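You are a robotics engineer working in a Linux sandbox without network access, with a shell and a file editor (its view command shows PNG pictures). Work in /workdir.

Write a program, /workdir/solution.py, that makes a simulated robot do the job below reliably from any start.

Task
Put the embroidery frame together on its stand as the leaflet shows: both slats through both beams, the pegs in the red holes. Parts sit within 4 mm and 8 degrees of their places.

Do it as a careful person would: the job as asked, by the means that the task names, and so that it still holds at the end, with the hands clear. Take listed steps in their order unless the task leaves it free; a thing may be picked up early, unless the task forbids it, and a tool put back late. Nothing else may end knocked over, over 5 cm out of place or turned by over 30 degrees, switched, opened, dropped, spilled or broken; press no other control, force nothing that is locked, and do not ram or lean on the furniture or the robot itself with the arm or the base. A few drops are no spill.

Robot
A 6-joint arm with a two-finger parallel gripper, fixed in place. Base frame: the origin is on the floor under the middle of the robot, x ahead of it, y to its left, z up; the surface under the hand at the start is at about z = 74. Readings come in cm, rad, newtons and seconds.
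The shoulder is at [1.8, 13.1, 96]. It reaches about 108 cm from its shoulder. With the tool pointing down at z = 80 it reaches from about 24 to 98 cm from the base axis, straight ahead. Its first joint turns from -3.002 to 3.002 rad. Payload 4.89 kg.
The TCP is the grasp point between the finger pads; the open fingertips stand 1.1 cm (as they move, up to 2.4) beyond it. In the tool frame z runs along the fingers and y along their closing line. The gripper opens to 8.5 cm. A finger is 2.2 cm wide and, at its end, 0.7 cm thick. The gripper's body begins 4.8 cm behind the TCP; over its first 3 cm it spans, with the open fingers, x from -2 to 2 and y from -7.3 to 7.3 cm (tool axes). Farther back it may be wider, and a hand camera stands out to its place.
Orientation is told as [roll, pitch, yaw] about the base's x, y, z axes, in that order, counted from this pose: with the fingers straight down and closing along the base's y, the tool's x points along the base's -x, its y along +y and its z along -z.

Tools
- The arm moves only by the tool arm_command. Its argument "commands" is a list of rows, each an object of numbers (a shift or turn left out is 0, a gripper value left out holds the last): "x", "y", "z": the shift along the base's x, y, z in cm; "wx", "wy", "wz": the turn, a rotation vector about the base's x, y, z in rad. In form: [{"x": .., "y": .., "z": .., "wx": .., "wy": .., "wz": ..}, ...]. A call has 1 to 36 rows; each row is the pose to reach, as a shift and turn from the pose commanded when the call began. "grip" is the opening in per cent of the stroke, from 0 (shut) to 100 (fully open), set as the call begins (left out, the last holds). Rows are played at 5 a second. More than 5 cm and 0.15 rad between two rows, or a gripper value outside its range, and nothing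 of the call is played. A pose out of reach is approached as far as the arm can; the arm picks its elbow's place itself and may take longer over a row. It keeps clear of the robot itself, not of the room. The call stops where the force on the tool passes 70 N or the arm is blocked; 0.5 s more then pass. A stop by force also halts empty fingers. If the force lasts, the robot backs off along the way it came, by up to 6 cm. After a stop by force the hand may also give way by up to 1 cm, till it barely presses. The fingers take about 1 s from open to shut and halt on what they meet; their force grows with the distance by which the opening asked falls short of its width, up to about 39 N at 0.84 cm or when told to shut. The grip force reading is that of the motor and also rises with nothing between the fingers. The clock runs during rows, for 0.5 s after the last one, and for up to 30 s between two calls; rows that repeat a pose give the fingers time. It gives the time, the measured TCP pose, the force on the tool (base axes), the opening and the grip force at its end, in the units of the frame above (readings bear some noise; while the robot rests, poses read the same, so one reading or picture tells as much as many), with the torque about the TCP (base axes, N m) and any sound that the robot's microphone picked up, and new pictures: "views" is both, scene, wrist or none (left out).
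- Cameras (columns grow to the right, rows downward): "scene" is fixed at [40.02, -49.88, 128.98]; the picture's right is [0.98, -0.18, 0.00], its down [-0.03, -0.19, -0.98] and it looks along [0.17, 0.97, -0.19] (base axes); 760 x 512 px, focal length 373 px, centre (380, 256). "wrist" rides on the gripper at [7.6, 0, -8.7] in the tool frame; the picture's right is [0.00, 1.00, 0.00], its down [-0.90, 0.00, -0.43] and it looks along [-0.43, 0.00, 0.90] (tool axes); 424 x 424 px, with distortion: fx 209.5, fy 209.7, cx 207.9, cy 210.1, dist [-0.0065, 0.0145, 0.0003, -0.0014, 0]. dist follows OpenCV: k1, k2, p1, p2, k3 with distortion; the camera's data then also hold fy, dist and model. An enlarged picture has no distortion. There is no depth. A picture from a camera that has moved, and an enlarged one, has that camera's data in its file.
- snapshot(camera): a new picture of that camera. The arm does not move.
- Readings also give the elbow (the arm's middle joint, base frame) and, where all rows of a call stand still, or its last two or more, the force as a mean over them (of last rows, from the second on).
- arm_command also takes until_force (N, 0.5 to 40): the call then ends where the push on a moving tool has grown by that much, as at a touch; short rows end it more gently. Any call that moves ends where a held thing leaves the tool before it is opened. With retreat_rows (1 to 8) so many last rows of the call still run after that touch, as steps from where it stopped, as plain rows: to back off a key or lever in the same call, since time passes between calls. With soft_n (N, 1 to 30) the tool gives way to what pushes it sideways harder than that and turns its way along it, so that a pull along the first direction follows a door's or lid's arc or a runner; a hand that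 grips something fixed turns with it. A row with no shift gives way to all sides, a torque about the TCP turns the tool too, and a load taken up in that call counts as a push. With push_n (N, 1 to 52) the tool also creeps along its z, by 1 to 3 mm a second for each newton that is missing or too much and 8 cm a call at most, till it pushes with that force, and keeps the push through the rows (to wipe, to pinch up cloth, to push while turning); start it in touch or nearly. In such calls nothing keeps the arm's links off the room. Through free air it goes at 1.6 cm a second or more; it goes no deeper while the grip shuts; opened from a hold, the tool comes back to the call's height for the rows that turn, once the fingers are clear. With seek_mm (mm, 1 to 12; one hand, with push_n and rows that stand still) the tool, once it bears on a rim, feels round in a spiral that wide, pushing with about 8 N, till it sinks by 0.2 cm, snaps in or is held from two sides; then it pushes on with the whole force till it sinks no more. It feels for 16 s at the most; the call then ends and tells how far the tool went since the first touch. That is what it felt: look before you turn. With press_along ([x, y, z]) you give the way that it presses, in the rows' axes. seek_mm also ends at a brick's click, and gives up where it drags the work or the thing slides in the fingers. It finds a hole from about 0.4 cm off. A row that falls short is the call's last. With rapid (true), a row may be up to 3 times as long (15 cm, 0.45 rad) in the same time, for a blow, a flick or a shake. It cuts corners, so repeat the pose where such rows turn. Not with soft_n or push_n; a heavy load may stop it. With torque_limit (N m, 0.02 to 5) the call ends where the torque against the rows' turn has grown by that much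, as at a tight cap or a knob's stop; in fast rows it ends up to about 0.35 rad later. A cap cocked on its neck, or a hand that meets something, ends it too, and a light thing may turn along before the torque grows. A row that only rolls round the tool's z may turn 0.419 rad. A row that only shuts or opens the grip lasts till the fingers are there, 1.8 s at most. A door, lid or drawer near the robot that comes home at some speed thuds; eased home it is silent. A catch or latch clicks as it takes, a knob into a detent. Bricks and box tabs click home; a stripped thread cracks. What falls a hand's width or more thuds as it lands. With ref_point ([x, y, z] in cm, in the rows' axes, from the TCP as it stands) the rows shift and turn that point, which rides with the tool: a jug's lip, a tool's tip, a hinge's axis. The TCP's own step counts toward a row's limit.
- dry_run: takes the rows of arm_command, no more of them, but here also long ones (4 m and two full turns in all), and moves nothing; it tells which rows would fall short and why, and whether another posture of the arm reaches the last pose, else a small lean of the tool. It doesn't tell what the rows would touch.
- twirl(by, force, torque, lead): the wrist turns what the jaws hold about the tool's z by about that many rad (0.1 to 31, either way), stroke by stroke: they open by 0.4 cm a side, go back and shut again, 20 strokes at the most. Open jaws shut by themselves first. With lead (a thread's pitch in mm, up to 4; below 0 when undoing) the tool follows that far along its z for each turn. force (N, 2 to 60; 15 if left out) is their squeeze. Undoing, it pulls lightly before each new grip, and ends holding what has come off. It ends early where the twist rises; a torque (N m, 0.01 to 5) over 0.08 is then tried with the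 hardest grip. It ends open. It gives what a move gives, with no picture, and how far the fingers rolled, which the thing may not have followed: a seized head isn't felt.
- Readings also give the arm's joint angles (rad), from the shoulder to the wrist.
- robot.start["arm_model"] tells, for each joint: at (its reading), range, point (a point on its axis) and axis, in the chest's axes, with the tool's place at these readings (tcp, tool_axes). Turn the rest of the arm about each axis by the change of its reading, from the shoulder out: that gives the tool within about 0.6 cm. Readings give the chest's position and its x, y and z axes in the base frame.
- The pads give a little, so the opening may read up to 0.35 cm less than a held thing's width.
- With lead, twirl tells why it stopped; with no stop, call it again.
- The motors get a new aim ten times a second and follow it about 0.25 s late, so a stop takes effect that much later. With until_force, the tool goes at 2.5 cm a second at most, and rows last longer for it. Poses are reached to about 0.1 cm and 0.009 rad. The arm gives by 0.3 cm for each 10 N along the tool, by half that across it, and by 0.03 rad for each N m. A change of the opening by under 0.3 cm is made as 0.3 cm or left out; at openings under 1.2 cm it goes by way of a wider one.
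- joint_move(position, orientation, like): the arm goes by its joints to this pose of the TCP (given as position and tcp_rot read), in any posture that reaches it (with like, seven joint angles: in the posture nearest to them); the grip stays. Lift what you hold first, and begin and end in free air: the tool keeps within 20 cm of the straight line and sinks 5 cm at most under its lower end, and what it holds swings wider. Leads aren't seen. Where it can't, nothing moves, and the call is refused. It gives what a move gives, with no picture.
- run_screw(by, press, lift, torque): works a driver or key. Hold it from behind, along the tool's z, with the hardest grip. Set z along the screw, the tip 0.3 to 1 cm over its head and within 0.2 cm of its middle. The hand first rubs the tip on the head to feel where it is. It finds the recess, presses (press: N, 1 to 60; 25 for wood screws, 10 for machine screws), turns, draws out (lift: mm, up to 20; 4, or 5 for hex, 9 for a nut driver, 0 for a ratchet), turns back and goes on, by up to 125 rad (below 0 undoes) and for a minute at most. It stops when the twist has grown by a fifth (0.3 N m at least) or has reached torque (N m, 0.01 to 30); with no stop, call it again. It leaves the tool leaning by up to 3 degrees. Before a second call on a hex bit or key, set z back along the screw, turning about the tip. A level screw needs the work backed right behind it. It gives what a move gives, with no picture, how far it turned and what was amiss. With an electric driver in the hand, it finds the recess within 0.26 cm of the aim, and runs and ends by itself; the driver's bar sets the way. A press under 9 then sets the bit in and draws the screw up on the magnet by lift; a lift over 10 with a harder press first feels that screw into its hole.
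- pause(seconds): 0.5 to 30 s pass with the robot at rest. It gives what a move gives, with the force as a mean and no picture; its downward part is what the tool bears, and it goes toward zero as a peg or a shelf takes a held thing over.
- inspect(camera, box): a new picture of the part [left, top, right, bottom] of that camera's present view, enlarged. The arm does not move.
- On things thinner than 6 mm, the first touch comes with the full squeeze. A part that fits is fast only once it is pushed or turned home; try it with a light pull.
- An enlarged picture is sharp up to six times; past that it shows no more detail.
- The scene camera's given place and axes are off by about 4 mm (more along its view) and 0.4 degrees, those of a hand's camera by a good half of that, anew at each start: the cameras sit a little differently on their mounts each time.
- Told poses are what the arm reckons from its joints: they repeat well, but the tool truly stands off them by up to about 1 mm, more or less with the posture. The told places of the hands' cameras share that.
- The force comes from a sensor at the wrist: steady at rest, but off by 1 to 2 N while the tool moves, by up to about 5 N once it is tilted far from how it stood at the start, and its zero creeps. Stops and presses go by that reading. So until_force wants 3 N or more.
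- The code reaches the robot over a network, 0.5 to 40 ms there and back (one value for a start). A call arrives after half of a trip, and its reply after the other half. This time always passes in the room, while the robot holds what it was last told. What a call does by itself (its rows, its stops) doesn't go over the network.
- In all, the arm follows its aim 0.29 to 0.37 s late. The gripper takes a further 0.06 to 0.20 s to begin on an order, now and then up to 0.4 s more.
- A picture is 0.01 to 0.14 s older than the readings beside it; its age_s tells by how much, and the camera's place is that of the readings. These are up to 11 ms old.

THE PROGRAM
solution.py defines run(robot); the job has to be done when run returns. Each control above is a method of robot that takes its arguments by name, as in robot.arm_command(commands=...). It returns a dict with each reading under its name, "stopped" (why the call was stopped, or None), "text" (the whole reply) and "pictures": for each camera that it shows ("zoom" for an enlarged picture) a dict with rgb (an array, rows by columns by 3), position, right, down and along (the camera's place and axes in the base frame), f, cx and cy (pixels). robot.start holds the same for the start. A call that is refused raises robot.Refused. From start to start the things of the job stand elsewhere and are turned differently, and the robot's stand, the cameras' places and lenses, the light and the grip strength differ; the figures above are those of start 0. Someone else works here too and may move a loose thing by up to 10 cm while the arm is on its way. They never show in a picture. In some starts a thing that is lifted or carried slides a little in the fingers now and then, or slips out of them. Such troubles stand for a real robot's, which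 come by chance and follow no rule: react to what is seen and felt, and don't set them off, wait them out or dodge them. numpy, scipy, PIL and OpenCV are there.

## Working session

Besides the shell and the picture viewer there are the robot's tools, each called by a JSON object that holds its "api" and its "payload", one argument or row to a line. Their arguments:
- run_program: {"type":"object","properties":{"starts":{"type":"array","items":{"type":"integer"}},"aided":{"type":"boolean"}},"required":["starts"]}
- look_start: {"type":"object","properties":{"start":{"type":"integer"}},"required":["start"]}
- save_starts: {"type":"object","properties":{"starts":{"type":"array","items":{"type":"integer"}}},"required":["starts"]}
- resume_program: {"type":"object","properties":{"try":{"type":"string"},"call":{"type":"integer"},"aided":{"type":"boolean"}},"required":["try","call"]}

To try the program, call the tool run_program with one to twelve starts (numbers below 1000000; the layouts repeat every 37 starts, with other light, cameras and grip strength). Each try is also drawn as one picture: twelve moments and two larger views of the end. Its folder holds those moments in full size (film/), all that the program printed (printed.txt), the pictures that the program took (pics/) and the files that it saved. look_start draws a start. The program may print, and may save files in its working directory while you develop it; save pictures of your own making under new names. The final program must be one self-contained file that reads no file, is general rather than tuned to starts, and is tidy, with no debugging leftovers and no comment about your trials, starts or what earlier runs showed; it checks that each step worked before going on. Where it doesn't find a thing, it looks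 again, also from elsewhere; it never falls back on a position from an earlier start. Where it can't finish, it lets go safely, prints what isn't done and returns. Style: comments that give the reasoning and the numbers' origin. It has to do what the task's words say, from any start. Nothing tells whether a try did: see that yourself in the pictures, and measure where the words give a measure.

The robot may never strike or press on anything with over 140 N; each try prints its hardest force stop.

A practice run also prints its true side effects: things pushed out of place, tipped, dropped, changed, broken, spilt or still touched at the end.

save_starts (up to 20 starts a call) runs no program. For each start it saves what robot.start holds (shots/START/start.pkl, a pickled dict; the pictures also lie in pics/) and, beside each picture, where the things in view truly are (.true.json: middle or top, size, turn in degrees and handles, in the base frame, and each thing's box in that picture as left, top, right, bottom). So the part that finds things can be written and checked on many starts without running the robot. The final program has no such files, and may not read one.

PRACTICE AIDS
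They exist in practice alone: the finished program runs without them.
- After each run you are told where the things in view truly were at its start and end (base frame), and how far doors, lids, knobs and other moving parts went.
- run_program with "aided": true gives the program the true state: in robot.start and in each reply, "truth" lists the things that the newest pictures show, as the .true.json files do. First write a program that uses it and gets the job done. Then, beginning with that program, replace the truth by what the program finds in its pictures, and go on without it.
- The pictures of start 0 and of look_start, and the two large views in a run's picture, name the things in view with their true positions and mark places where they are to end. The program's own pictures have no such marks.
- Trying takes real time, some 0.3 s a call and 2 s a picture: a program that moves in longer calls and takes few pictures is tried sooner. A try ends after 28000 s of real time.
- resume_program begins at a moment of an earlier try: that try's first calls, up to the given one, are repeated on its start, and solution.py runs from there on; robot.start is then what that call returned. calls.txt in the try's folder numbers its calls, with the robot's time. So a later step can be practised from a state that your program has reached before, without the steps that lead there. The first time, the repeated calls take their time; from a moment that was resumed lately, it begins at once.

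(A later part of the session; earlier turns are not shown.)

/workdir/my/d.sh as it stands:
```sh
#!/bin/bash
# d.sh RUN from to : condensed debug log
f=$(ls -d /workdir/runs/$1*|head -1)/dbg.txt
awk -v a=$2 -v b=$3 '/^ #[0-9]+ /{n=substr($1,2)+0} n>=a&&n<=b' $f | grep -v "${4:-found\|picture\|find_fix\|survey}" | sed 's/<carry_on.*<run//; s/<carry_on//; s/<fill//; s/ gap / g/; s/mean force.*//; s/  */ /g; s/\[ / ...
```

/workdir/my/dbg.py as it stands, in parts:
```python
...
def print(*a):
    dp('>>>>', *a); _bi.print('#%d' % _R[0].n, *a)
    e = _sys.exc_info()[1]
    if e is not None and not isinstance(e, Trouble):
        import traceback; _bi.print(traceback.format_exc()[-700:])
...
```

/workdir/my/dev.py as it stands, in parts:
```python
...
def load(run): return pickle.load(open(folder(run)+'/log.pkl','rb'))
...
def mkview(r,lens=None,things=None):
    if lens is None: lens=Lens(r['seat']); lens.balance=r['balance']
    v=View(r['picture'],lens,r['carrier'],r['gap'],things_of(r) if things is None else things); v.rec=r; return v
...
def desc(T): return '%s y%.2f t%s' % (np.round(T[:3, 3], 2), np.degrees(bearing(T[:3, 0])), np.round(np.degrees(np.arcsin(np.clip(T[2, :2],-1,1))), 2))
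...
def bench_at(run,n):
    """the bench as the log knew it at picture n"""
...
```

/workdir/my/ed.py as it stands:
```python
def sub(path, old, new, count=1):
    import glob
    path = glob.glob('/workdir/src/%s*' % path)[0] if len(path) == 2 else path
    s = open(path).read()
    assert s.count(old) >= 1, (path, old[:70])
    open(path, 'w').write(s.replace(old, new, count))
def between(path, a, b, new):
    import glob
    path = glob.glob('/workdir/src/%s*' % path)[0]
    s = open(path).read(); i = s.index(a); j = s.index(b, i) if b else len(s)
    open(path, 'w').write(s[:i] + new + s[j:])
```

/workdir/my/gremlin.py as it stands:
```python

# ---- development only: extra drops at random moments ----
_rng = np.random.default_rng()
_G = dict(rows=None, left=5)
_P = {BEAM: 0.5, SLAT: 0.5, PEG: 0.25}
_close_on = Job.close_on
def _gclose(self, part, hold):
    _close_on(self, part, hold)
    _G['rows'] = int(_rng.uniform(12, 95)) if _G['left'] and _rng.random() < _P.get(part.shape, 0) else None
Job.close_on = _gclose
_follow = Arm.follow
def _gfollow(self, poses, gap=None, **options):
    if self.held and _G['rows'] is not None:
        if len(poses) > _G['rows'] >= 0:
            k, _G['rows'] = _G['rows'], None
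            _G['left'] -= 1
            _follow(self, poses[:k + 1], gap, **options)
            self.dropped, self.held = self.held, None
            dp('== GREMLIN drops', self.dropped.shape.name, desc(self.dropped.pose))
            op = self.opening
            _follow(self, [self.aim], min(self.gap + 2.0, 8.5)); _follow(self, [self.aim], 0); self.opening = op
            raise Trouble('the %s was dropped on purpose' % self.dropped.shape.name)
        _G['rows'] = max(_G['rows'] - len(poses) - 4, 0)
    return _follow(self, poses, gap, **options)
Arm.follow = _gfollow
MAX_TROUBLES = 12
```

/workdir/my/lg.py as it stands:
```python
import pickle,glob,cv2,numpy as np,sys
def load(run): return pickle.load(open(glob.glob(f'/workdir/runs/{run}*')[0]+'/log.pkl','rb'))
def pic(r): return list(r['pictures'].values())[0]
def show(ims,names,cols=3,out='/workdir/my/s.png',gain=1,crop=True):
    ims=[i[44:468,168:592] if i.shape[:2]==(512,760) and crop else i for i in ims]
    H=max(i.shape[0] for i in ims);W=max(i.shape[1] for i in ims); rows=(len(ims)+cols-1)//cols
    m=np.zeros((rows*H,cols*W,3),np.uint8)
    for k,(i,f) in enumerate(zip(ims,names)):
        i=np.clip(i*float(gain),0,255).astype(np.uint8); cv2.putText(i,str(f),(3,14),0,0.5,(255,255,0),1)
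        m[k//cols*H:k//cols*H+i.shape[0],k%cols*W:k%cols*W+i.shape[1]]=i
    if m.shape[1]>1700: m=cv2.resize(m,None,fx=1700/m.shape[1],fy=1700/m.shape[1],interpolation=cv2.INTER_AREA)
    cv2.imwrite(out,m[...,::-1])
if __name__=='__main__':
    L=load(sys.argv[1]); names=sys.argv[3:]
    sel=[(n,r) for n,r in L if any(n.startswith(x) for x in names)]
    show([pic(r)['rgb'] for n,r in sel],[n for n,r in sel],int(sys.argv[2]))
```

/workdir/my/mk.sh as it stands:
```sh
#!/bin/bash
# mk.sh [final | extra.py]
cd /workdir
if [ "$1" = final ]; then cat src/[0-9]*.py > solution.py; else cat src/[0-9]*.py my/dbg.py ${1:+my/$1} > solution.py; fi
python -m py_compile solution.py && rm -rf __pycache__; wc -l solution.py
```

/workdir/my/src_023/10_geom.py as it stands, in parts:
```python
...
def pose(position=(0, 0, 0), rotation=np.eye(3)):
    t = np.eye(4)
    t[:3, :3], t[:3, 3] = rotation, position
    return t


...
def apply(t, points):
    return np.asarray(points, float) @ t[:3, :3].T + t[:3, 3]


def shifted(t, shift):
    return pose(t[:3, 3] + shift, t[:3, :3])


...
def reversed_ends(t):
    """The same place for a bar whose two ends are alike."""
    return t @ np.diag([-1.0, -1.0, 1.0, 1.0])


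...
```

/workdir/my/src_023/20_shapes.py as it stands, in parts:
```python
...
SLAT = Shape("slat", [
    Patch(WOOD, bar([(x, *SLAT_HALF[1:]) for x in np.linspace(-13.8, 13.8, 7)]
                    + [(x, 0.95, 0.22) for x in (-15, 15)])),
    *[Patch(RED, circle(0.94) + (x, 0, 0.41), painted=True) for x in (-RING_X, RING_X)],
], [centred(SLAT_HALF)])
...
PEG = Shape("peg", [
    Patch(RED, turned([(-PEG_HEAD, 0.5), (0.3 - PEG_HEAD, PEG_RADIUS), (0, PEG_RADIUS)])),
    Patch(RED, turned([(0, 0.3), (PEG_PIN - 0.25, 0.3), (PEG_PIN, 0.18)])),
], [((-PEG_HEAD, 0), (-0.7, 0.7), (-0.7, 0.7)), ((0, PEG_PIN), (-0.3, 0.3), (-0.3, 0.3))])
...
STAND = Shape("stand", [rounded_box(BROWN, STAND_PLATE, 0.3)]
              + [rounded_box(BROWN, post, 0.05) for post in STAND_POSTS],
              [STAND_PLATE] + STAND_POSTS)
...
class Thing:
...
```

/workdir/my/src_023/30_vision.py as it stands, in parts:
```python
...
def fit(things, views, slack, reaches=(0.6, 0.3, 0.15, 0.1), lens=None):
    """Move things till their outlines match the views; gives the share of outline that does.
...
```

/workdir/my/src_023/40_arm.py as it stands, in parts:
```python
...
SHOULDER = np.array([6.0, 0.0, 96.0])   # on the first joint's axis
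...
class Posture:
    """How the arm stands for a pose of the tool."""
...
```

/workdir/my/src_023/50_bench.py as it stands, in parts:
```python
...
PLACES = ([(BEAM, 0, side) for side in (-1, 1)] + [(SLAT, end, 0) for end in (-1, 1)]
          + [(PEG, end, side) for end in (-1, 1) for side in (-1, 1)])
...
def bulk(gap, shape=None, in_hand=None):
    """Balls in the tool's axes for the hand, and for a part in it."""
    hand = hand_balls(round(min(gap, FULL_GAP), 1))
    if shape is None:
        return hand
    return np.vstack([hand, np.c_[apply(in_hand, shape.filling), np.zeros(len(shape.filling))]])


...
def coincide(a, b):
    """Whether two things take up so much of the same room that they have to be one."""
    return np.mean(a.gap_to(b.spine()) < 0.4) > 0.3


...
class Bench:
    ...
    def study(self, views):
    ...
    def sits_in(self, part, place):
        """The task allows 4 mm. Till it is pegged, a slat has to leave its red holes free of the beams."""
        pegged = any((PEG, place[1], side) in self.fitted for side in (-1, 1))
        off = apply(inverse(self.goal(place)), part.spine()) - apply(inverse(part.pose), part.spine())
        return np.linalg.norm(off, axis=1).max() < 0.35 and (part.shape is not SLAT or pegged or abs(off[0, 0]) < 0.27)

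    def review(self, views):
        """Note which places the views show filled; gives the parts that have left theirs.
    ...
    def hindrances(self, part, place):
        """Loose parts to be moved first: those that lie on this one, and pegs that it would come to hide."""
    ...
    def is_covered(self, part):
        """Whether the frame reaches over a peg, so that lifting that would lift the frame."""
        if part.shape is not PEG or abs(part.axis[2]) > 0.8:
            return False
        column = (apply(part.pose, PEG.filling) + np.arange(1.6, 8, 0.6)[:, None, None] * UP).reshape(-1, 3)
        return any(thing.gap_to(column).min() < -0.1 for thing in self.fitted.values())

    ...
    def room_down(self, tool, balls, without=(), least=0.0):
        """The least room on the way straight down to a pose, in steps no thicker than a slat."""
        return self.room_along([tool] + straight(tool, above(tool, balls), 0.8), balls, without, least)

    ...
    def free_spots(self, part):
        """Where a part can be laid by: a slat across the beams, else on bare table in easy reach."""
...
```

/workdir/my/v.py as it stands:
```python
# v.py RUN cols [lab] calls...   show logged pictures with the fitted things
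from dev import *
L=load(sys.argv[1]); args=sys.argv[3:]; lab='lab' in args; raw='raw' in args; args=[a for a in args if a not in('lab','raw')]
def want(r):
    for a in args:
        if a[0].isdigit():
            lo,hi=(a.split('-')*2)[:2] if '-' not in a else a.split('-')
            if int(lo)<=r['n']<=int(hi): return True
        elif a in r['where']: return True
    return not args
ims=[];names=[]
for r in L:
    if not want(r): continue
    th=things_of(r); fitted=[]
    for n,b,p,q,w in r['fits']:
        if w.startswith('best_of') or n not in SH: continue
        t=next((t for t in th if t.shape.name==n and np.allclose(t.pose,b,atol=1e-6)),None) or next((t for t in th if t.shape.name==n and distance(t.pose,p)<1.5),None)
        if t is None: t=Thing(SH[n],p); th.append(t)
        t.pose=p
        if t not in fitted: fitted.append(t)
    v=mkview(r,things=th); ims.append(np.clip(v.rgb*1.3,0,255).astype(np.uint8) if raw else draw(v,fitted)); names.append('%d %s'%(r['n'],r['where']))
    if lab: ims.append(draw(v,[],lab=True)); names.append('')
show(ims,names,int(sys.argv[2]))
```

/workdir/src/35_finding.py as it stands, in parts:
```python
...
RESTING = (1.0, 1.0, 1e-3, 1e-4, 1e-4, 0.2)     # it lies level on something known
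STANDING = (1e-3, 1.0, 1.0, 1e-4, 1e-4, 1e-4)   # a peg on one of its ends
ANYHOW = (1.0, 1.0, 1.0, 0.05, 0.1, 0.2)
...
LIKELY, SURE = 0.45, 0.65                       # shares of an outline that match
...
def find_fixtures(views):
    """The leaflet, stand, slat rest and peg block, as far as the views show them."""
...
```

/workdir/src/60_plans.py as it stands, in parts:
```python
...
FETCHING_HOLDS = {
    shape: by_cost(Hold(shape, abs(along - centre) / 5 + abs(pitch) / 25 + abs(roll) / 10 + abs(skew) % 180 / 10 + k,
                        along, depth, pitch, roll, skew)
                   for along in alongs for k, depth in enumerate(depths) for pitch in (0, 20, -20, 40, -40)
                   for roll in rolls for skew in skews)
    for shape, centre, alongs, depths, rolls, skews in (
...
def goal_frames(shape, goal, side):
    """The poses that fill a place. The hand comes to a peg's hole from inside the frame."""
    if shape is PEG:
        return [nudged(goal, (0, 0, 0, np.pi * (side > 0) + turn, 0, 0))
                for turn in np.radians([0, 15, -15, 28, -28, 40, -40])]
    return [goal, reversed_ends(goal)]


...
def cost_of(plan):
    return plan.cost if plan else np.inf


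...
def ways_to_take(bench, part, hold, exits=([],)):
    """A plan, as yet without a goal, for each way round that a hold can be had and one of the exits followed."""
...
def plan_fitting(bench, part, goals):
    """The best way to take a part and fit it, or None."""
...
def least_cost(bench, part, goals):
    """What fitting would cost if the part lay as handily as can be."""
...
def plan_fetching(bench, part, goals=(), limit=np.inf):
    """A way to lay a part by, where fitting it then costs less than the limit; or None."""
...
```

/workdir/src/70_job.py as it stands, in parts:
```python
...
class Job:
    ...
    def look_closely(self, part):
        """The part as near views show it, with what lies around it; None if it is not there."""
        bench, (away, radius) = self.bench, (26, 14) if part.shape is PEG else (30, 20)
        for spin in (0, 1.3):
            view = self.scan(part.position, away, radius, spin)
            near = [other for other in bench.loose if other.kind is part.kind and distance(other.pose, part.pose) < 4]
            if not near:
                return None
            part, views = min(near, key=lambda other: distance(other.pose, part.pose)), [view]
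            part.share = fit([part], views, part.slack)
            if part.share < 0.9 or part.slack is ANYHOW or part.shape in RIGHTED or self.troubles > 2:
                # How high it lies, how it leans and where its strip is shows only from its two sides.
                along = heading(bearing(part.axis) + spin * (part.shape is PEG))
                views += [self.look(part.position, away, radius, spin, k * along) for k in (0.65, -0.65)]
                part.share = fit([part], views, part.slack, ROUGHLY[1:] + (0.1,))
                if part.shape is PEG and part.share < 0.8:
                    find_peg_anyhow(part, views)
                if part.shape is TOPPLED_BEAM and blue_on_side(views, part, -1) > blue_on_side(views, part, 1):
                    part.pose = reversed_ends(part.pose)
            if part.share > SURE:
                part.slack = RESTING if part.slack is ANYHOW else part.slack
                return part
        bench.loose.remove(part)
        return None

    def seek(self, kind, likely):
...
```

```bash
cd /workdir && my/d.sh 024_start70 168 208 'picture\|find_fix\|travel<look\|fit review beam\|found\|survey' 200 | cut -c1-170 | head -60; echo; my/d.sh 024_start69 205 266 'picture\|find_fix\|travel<look\|fit review\|survey\|stand' 200 | cut -c1-150 | head -50
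```

```text
 fit measure peg q0.91 [39.22 58.95 74.7 ] y-38.93 t[0 0] moved [-0.05 0.02 0 ] [0 0 -0.14]
 #169 t396 close_on<take<advance r2 [36.85, 60.84, 76.61] g1.40 F[-1.5, 1.7, 2.1] 
 in hand off [-0.02 0.01 -0.06] [0 0.19 -0.11]
 #170 t401 rise<travel<set_peg r23 [36.86, 60.73, 87.07] g1.40 F[-1.4, 1.8, 1.2] 
 #171 t408 travel<set_peg<advance r31 [61.56, 38.58, 89.13] g1.35 F[-0.9, 1.9, 1.1] 
 #172 t411 bring<set_peg<advance r9 [61.57, 38.61, 85.49] g1.35 F[-0.9, 1.1, 1.6] 
 fit measure peg q1.00 [63.02 37.39 82.4 ] y140.42 t[-89.78 0 ] moved [0.05 -0.04 0 ] [0 0 -0.29]
 #174 t412 bring<set_peg<advance r2 [61.57, 38.61, 85.13] g1.35 F[-1.3, 1.0, 1.7] 
 #175 t414 bring<set_peg<advance r26 [61.53, 38.62, 84.67] g1.35 F[-1.2, 1.6, 1.5] row 9: TOUCH
 #176 t416 set_peg<advance r3 [61.45, 38.63, 84.7] g1.35 F[-0.9, 1.4, 1.9] 
 #177 t417 set_peg<advance r18 [61.45, 38.65, 84.39] g1.35 F[-1.1, 1.4, 2.6] row 7: TOUCH
 #178 t419 set_peg<advance r3 [61.34, 38.75, 84.37] g1.35 F[-0.6, 1.5, 1.3] 
 #179 t422 set_peg<advance r15 [61.32, 38.75, 83.15] g1.35 F[-0.8, 1.5, 2.1] row 14: TOUCH
 #180 t424 release<advance r2 [61.32, 38.75, 83.15] g2.35 F[-0.9, 1.3, 1.6] 
 fit check_frame stand q0.82 [63.32 47.48 74. ] y49.73 t[0 0] moved [-0.06 -0.02 0 ] [0 0 -0.11]
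 fit check_frame stand q0.80 [63.31 47.52 74. ] y49.81 t[0 0] moved [0.02 0.03 0 ] [0 0 0.08]
 fit review slat q0.97 [58.19 41.4 79.41] y139.50 t[-0.05 1.12] moved [0.02 -0.01 -0.14] [1.12 0.05 -0.13]
 fit review slat q0.93 [58.22 41.39 79.55] y139.48 t[0 0] moved [-0.01 -0.02 0 ] [0. 0 -0.15]
 fit review slat q0.94 [68.68 53.75 79.25] y140.04 t[0.78 -0.67] moved [-0.03 -0.02 -0.3 ] [-0.66 -0.78 0.41]
 fit check_frame stand q0.78 [63.33 47.5 74. ] y49.81 t[0 0] moved [0 -0.02 0 ] [0 0 0]
 fit review slat q0.97 [58.19 41.4 79.43] y139.50 t[-0.08 1.11] moved [0.01 -0.03 -0.12] [1.11 0.08 -0.01]
 fit review slat q0.95 [58.2 41.41 79.55] y139.49 t[0 0] moved [0.01 -0.04 0 ] [0. 0 -0.02]
 fit review slat q0.92 [68.67 53.73 79.32] y139.96 t[0.59 -0.87] moved [-0.05 -0.01 -0.23] [-0.87 -0.59 0.45]
>>>> Looking again, for a slat does not sit in its place.
 fit check_frame stand q0.80 [63.32 47.55 74. ] y49.83 t[0 0] moved [-0.08 0.14 0 ] [0 0 0.11]
 fit check_frame stand q0.81 [63.33 47.56 74. ] y49.84 t[0 0] moved [0.01 0 0 ] [0 0 0.01]
 fit review slat q0.95 [58.21 41.42 79.52] y139.57 t[-0.01 4.58] moved [0 -0.03 -0.03] [4.58 0.01 0 ]
 fit review slat q0.92 [58.24 41.43 79.55] y139.55 t[0 0] moved [-0.01 -0.05 0 ] [0. 0 -0.01]
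 fit review slat q0.99 [68.64 53.7 79.46] y139.75 t[-0.04 -0.28] moved [-0.04 0.06 -0.09] [-0.28 0.04 0.18]
 fit review slat q0.99 [68.64 53.67 79.55] y139.76 t[0 0] moved [-0.06 0.09 0 ] [0 0 0.19]
 fit review peg q0.97 [62.86 37.41 79.89] y-142.29 t[-89.72 0.27] moved [0.06 0.06 0.07] [-0.04 -0.06 0.27]
 fit review peg q0.93 [62.88 37.43 79.95] y-58.84 t[-90. 0] moved [0. 0.03 0.07] [0. 0 0]
 fit review peg q0.00 [53.52 45.45 79.95] y-59.76 t[-90. 0] moved [0. 0 0.] [0 0 0]
 fit review peg q0.00 [73.37 49.66 79.95] y-35.14 t[-90. 0] moved [0. 0 0.] [0 0 0.]
 fit review peg q0.00 [63.91 57.67 79.95] y-35.14 t[-90. 0] moved [0. 0 0.] [0. 0 0.]
 fit look_closely peg q0.99 [18.93 66.82 74.7 ] y64.14 t[0. 0] moved [0. 0 0] [0. 0 0]
== take peg at [18.93 66.82 74.7 ] y64.14 t[0. 0] cost 2.5 along -1.5 fingers [0. 0 -1.] g4.2 goal [24.29 65.49 74.7 ] y143.15 t[0. 0]
 #204 t482 travel<take<fetch r30 [18.31, 65.47, 85.55] g8.53 F[0.6, 0.7, 0.2] 
 fit measure peg q0.87 [18.91 66.77 74.7 ] y64.09 t[0. 0] moved [-0.06 0 0 ] [0 0 -0.04]
 #206 t486 take<fetch<advance r19 [18.29, 65.42, 76.6] g4.20 F[0.2, 0.5, 0.3] 
 fit measure peg q0.00 [18.91 66.77 74.7 ] y64.09 t[0. 0] moved [0. 0 0.] [0. 0 0.]
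 fit measure peg q0.00 [18.91 66.77 74.7 ] y64.09 t[0. 0] moved [0. 0 0.] [0. 0 0.]
>>>> Looking again, for the peg is not where it was.
 #208 t487 let_go r2 [18.29, 65.42, 76.61] g4.20 F[0.4, 0.5, 0.3] 

 #205 t454 bring<enter_slot<thread_slat r6 [74.15, 21.21, 81.08] g2.60 F[-0.1, -0.7, -0.6] row 6: TOUCH
== GREMLIN drops slat [65.61 30.32 79.52] y132.98 t[0.15 -0.18]
 #206 t456 bring<enter_slot<thread_slat r2 [74.16, 21.19, 81.08] g4.64 F[-0.3, -0.4, -0.2] 
 #207 t457 bring<enter_slot<thread_slat r2 [74.16, 21.19, 81.08] g0.00 F[-0.3, -0.5, -0.4] 
>>>> Looking again, for the slat was dropped on purpose.
 #208 t459 let_go r2 [74.16, 21.2, 81.08] g4.20 F[-0.3, -0.4, -0.3] 
 #209 t462 rise<let_go r11 [74.14, 21.22, 85.62] g4.20 F[-0.4, -0.5, -0.4] 
 found slat [65.92 30.37 76.3 ] y-46.21 t[0 0] q0.90 | loose ppppss
 found slat [65.9 30.31 76.3 ] y133.85 t[0. 0] q0.87; slat [31.65 66.33 78.29] y133.48 t[-6.42 0.28] q0.84; peg [22.51 61.7 74.7 ] y-65.79 t[0. 0] q0.
 found slat [31.55 67.06 76.3 ] y134.66 t[0 0] q0.85; peg [22.61 61.78 74.7 ] y-63.52 t[0. 0] q0.84; peg [46.16 88.52 74.7 ] y-173.68 t[0. 0] q0.85 | 
 found slat [31.6 66.75 77.56] y133.14 t[-6.3 0.36] q0.90; peg [22.63 61.87 74.7 ] y-60.64 t[0. 0] q0.73; peg [26.5 71.46 74.7 ] y59.11 t[0. 0] q0.55;
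 found slat [65.92 30.43 76.3 ] y-46.33 t[0 0] q0.89 | loose pppssp
 found slat [65.92 30.37 76.41] y-46.02 t[-0.83 -0.47] q0.90 | loose pppsps
 fit look_closely slat q0.98 [65.92 30.37 76.41] y-46.02 t[-0.84 -0.76] moved [0. 0 0] [-0.29 0.01 0 ]
 fit look_closely slat q0.98 [65.9 30.37 76.38] y-46.04 t[-0.76 -1.28] moved [-0.01 -0.01 -0.03] [-0.52 -0.08 -0.02]
== take slat at [65.9 30.37 76.38] y-46.04 t[-0.76 -1.28] cost 2.8 along -6.0 fingers [0. 0 -1.] g4.2 goal [48.45 48.68 79.55] y133.17 t[0. 0]
 #230 t519 travel<take<advance r21 [61.81, 34.69, 85.66] g8.53 F[-0.2, -0.1, 0.1] 
 fit measure slat q0.99 [65.89 30.48 76.38] y-46.06 t[-0.76 -1.28] moved [-0.09 0.07 0 ] [0 0 -0.02]
 #232 t524 take<advance r17 [61.77, 34.83, 77.97] g4.20 F[-0.7, -0.2, -0.1] 
 fit measure slat q0.98 [65.88 30.44 76.38] y-46.02 t[-0.76 -1.28] moved [0.02 -0.03 0 ] [0 0 0.04]
 #234 t525 close_on<take<advance r2 [61.77, 34.83, 77.98] g2.60 F[-0.8, -0.2, 0.1] 
 in hand off [0.04 -0.01 0.01] [0.2 -0.22 0.36]
 #235 t530 rise<travel<thread_slat r19 [61.75, 34.74, 86.97] g2.60 F[-0.5, -0.6, -0.9] 
 #236 t536 travel<thread_slat<advance r29 [70.18, 25.37, 86.9] g2.60 F[0.2, 0.1, -0.7] 
 fit measure slat q1.00 [66.08 29.79 85.39] y132.54 t[0.16 -0.65] moved [0.01 0.06 0.04] [-0.46 -0.46 -0.33]
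 #238 t540 bring<thread_slat<advance r13 [70.28, 25.47, 81.1] g2.60 F[-0.4, -0.2, -0.1] 
 fit measure slat q0.99 [66.13 29.85 79.58] y133.03 t[-0.09 -0.29] moved [0.01 0 0.02] [-0.16 -0.03 -0.02]
 #240 t541 bring<enter_slot<thread_slat r2 [70.28, 25.47, 81.11] g2.60 F[-0.5, -0.2, -0.2] 
 #241 t542 bring<enter_slot<thread_slat r2 [70.28, 25.47, 81.11] g2.60 F[-0.4, -0.2, -0.2] 
 #242 t545 bring<enter_slot<thread_slat r12 [68.45, 27.3, 81.14] g2.60 F[-0.2, 0.1, -0.2] 
 fit measure slat q1.00 [64.31 31.69 79.66] y132.91 t[0.32 -0.37] moved [-0.01 0 0.03] [-0.02 -0.3 -0.01]
 #244 t552 bring<enter_slot<thread_slat r30 [58.69, 37.78, 81.12] g2.60 F[1.0, -0.1, -0.2] 
 #245 t553 bring<enter_slot<thread_slat r2 [58.7, 37.78, 81.08] g2.60 F[0.3, -0.2, 1.8] 
 #246 t556 bring<enter_slot<thread_slat r12 [57.0, 39.63, 81.07] g2.60 F[1.4, -1.4, 2.9] 
 fit measure slat q1.00 [52.86 44.01 79.61] y132.98 t[0.68 -0.15] moved [-0.01 0 0.02] [0.16 -0.25 -0.04]
 #248 t557 release<thread_slat<advance r2 [56.98, 39.64, 80.95] g3.63 F[-0.1, -0.3, 0.0] 
 #249 t561 thread_slat<advance r14 [61.31, 34.95, 80.99] g3.63 F[-0.5, 0.2, -0.1] 
 #250 t562 close_on<thread_slat<advance r2 [61.31, 34.95, 81.0] g2.60 F[-0.4, 0.1, 0.2] 
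 #251 t566 bring<thread_slat<advance r14 [56.95, 39.67, 81.11] g2.60 F[-0.2, -0.8, 0.7] 
 fit measure slat q1.00 [48.5 48.71 79.68] y132.85 t[0.2 -0.06] moved [0.01 0.03 0.11] [0.03 -0.27 -0.02]
 #253 t567 bring<thread_slat<advance r2 [56.95, 39.67, 81.11] g2.60 F[-0.5, -0.4, 0.6] 
 #254 t569 release<advance r2 [56.94, 39.66, 81.12] g3.63 F[0.1, -0.3, 0.2] 
 found slat [31.37 66.78 76.3 ] y133.35 t[0 0] q0.99; peg [22.55 61.87 74.7 ] y-63.82 t[0. 0] q0.80; peg [26.31 71.24 74.7 ] y62.56 t[0. 0] q0.97 | lo
 fit look_closely slat q0.99 [31.35 66.8 76.49] y133.37 t[-1.5 0.3] moved [0.36 -0.01 -1.38] [-0.18 -5.83 -0.03]
 fit look_closely slat q0.95 [31.37 66.78 76.47] y133.46 t[-0.27 0.21] moved [-0.02 0 -0.02] [-0.09 -1.23 0.1 ]
>>>> Looking again, for no slat is to be had.
```

```bash
cd /workdir && cat > /tmp/e7.py <<'E'
import sys; sys.path.insert(0,'my')
from ed import *
between('50','    def sits_in(','    def review(','''    def sits_in(self, part, place, views):
        """Measure a part from the pose that it should have, and tell whether it is there; the task allows 4 mm."""
        shape, end, _ = place
        goal, wanted = part.pose, apply(part.pose, shape.filling)
        part.share = fit([part], views, ANYHOW)
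        # A slat's height is hard to judge, but outside its slots it would be 2 cm higher or lower.
        rise = np.abs(apply(part.pose, shape.filling) - wanted)[:, 2].max()
        if part.share < SURE or rise > (1.0 if shape is SLAT else 0.35):
            return False
        # Its height being as it should be, it is measured best as resting there.
        part.pose = shifted(goal, (part.position - goal[:3, 3]) * (1, 1, 0))
        part.slack = STANDING if shape is PEG else RESTING
        fit([part], views, part.slack)
        # Till it is pegged, a slat has to leave its red holes free of the beams.
        unpegged = shape is SLAT and not any((PEG, end, side) in self.fitted for side in (-1, 1))
        return (np.linalg.norm(apply(part.pose, shape.filling) - wanted, axis=1).max() < 0.35
                and not (unpegged and abs((part.position - goal[:3, 3]) @ part.axis) > 0.27))

''')
between('50','                goal = self.goal(place)\n                part = Thing(shape, goal, ANYHOW)','                    self.fitted[place] = part','''                part = Thing(shape, self.goal(place), ANYHOW)
                others = [thing for thing in self.things if thing.kind is not shape or not coincide(thing, part)]
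                for view in views:
                    view.things = others
                if self.sits_in(part, place, views):
''')
between('50','        found = find_fixtures(views)','        for view in views:\n            self.note_parts','''        # What was known stands, unless something else matches the views better.
        fixtures = self.fixtures + find_fixtures(views)
        for thing in fixtures:
            thing.share = fit([Thing(thing.shape, thing.pose)], views, RESTING)
            if thing.shape is STAND and thing.axis @ (thing.position - SHOULDER) < 0:
                thing.pose = reversed_ends(thing.pose)      # its x is counted away from the robot
        self.fixtures = list({thing.shape: thing for thing in sorted(fixtures, key=lambda thing: thing.share)}.values())
''')
E
python /tmp/e7.py; cd my; cat > t19.py <<'E'
from dev import *
run,n=sys.argv[1],int(sys.argv[2])
b=bench_at(run,n); print([(t.shape.name,desc(t.pose)) for t in b.things])
place=[p for p in PLACES if p not in b.fitted][0]; goals=goal_frames(place[0],b.goal(place),place[2])
for p in [t for t in b.loose if t.kind is place[0]]:
    print(desc(p.pose),'covered',b.is_covered(p),'hind',[desc(o.pose) for o in b.hindrances(p,place)],'fit',cost_of(plan_fitting(b,p,goals)),'least',least_cost(b,p,goals),'fetch',cost_of(plan_fetching(b,p)),cost_of(plan_fetching(b,p,goals)),len(list(itertools.islice(b.free_spots(p),300))))
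    for h in FETCHING_HOLDS[p.shape][:8]:
        tool=p.pose@h.tool; print('  ',h.along,np.round(h.tool[:3,2],1),'%.1f'%Posture(tool).spare,'%.2f'%b.room_down(tool,bulk(h.span+1.6),[p]),[w.cost for w in ways_to_take(b,p,h)])
E
python t19.py 024_start69 265; python v.py 024_start69 3 raw 261 263 265; cat t16.py
```

```text
[('leaflet', '[74.97 62.82 74.  ] y-51.74 t[-0.  0.]'), ('stand', '[54.49 54.23 74.  ] y43.31 t[-0. -0.]'), ('slat rest', '[77.91 29.03 74.  ] y113.25 t[0. 0.]'), ('peg block', '[27.91 80.28 74.  ] y45.03 t[-0. -0.]'), ('beam', '[60.19 47.98 79.55] y43.25 t[-0. -0.]'), ('beam', '[48.6  60.42 79.55] y43.17 t[-0. -0.]'), ('slat', '[48.53 48.8  79.55] y132.72 t[0. 0.]'), ('peg', '[22.64 61.88 74.7 ] y-63.57 t[ 0. -0.]'), ('peg', '[46.37 88.62 74.7 ] y-175.17 t[-0. -0.]'), ('peg', '[26.29 71.19 74.7 ] y62.43 t[ 0. -0.]'), ('slat', '[31.35 66.8  76.49] y133.37 t[-1.5  0.3]'), ('peg', '[17.85 84.37 74.7 ] y-153.82 t[ 0. -0.]'), ('slat', '[31.37 66.78 76.3 ] y133.35 t[-0.  0.]')]
[31.35 66.8  76.49] y133.37 t[-1.5  0.3] covered True hind [] fit inf least 1.1281833933221757 fetch inf inf 9
   0 [ 0.  0. -1.] 20.8 0.79 []
   0 [ 0.3  0.  -0.9] 24.4 0.79 []
   0 [-0.3  0.  -0.9] 16.4 0.79 []
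   0 [ 0.   0.2 -1. ] 16.4 0.63 []
   0 [ 0.  -0.2 -1. ] 24.9 0.65 []
   0 [ 0.  0. -1.] 20.7 0.80 []
   -5 [ 0.  0. -1.] 22.9 0.80 []
   5 [ 0.  0. -1.] 18.4 0.21 []
[31.37 66.78 76.3 ] y133.35 t[-0.  0.] covered True hind [] fit inf least 1.1281833933221757 fetch inf inf 9
   0 [ 0.  0. -1.] 21.2 0.80 []
   0 [ 0.3  0.  -0.9] 24.8 0.80 []
   0 [-0.3  0.  -0.9] 16.9 0.80 []
   0 [ 0.   0.2 -1. ] 16.9 0.64 []
   0 [ 0.  -0.2 -1. ] 25.3 0.64 []
   0 [ 0.  0. -1.] 21.2 0.80 []
   -5 [ 0.  0. -1.] 23.3 0.80 []
   5 [ 0.  0. -1.] 18.9 0.17 []
from dev import *
L=load(sys.argv[1])
for r in L:
    if str(r['n']) in sys.argv[2:]:
        ref=next(q for q in L if q['n']>=r['n'] and q['things'])
        th=[t for t in things_of(ref) if t.shape in (STAND,REST,BLOCK,LEAFLET) or t.position[2]>79 and t.shape is not PEG and abs(t.axis[2])<.02]
        v=mkview(r,things=th)
        bl=list(blobs(v,RED,th)); print(r['n'],[(b.mean(0).round(),len(b),is_ring(v,b)) for b in bl])
        rings=[b.mean(0) for b in bl if is_ring(v,b)]
        for pair in itertools.combinations(rings,2):
            a,b=v.on_plane(pair,TABLE_Z+2.7); between=v.label_at(np.linspace(*pair,30)[3:-3]); print('  ',np.linalg.norm(a-b),(between==WOOD).mean())
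        for s,g in slat_guesses(v,th):
            for p,sl in g:
                t=Thing(s,p); q=fit([t],[v],sl,ROUGHLY); print('    ',desc(p),'->',desc(t.pose),round(q,2),lies_soundly(t,th))
```

View /workdir/my/s.png

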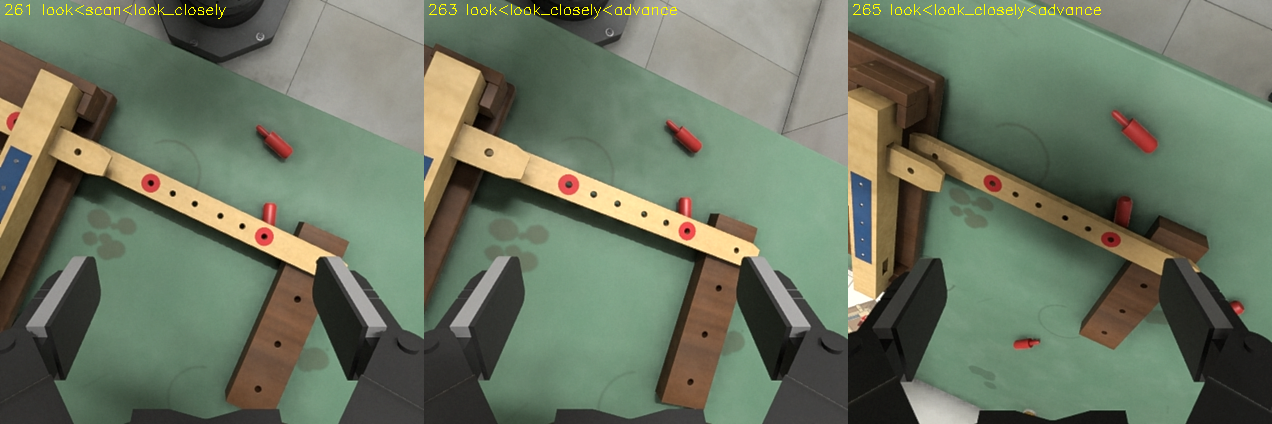

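```bash
cd /workdir && cat > /tmp/e8.py <<'E'
import sys; sys.path.insert(0,'my')
from ed import *
sub('70','''                part.slack = RESTING if part.slack is ANYHOW else part.slack
''','''                part.slack = RESTING if part.slack is ANYHOW else part.slack
                # From one side alone, it may have been noted twice, at different heights.
                bench.loose = [other for other in bench.loose
                               if other is part or other.kind is not part.kind or not coincide(other, part)]
''')
E
python /tmp/e8.py; cd my; cat > t21.py <<'E'
# offline: review on logged check_frame views, and fixtures from later surveys
from dev import *
for run,ns in (('024_start66',(384,386)),('024_start66',(426,428)),('024_start70',(185,187))):
    log=load(run); rs=[r for r in log if 'check_frame' in r['where'] and r['n']<=ns[-1]][-3:]
    b=bench_at(run,rs[0]['n']-1 if False else rs[-1]['n']); 
    r=rs[0]; b.fitted={}
    print(run,[r['n'] for r in rs]); am=b.review([mkview(r) for r in rs]); print(' amiss',am,[(p[0].name,p[1:],desc(t.pose)) for p,t in b.fitted.items() if p[0] is SLAT],len(b.fitted))
log=load('024_start66'); b=bench_at('024_start66',355); vs=[mkview(r,things=[]) for r in log if 360<r['n']<372 and r['where'].startswith('survey')]
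print([(t.shape.name,desc(t.pose),round(fit([Thing(t.shape,t.pose)],vs,RESTING),2)) for t in b.fixtures+find_fixtures(vs)])
b.study(vs); print([(t.shape.name,desc(t.pose)) for t in b.fixtures])
E
python t21.py
```

```text
024_start66 [382, 384, 386]
 amiss {} [('slat', (-1, 0), '[61.73 48.07 79.55] y133.50 t[-0. -0.]'), ('slat', (1, 0), '[73.34 58.97 79.55] y133.72 t[-0.  0.]')] 7
024_start66 [424, 426, 428]
 amiss {} [('slat', (-1, 0), '[61.74 47.88 79.55] y133.32 t[-0. -0.]'), ('slat', (1, 0), '[73.36 58.93 79.55] y133.57 t[-0.  0.]')] 7
024_start70 [183, 185, 187]
 amiss {} [('slat', (-1, 0), '[58.19 41.41 79.55] y139.49 t[-0.  0.]'), ('slat', (1, 0), '[68.59 53.65 79.55] y139.66 t[0. 0.]')] 5
[('leaflet', '[92.76 68.2  74.  ] y-44.04 t[-0.  0.]', np.float64(0.79)), ('stand', '[67.47 53.4  74.  ] y43.47 t[-0. -0.]', np.float64(0.53)), ('slat rest', '[83.31 24.39 74.  ] y134.41 t[ 0. -0.]', np.float64(0.84)), ('peg block', '[42.49 78.44 74.  ] y46.80 t[-0. -0.]', np.float64(0.91)), ('leaflet', '[92.81 68.24 74.  ] y-44.09 t[ 0. -0.]', np.float64(0.79)), ('stand', '[65.45 50.79 74.  ] y133.12 t[ 0. -0.]', np.float64(0.22)), ('slat rest', '[83.26 24.26 74.  ] y134.53 t[0. 0.]', np.float64(0.84)), ('peg block', '[42.61 78.48 74.  ] y46.60 t[ 0. -0.]', np.float64(0.91))]
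[('stand', '[67.47 53.4  74.  ] y43.47 t[-0. -0.]'), ('leaflet', '[92.81 68.24 74.  ] y-44.09 t[ 0. -0.]'), ('slat rest', '[83.26 24.26 74.  ] y134.53 t[0. 0.]'), ('peg block', '[42.61 78.48 74.  ] y46.60 t[ 0. -0.]')]
```

```bash
cd /workdir && cat > /tmp/e9.py <<'E'
import sys; sys.path.insert(0,'my')
from ed import *
sub('50','fit([Thing(thing.shape, thing.pose)], views, RESTING)','fit([thing], views, RESTING)')
sub('my/gremlin.py',"_follow(self, [self.aim], min(self.gap + 2.0, 8.5));","_follow(self, [self.aim] if options else poses[k:k + 3], min(self.gap + 2.0, 8.5));")
sub('my/gremlin.py',"_rng.uniform(12, 95)","_rng.uniform(12, 130 if part.shape is SLAT else 95)")
E
python /tmp/e9.py; my/mk.sh gremlin.py
```

```text
2114 solution.py
```

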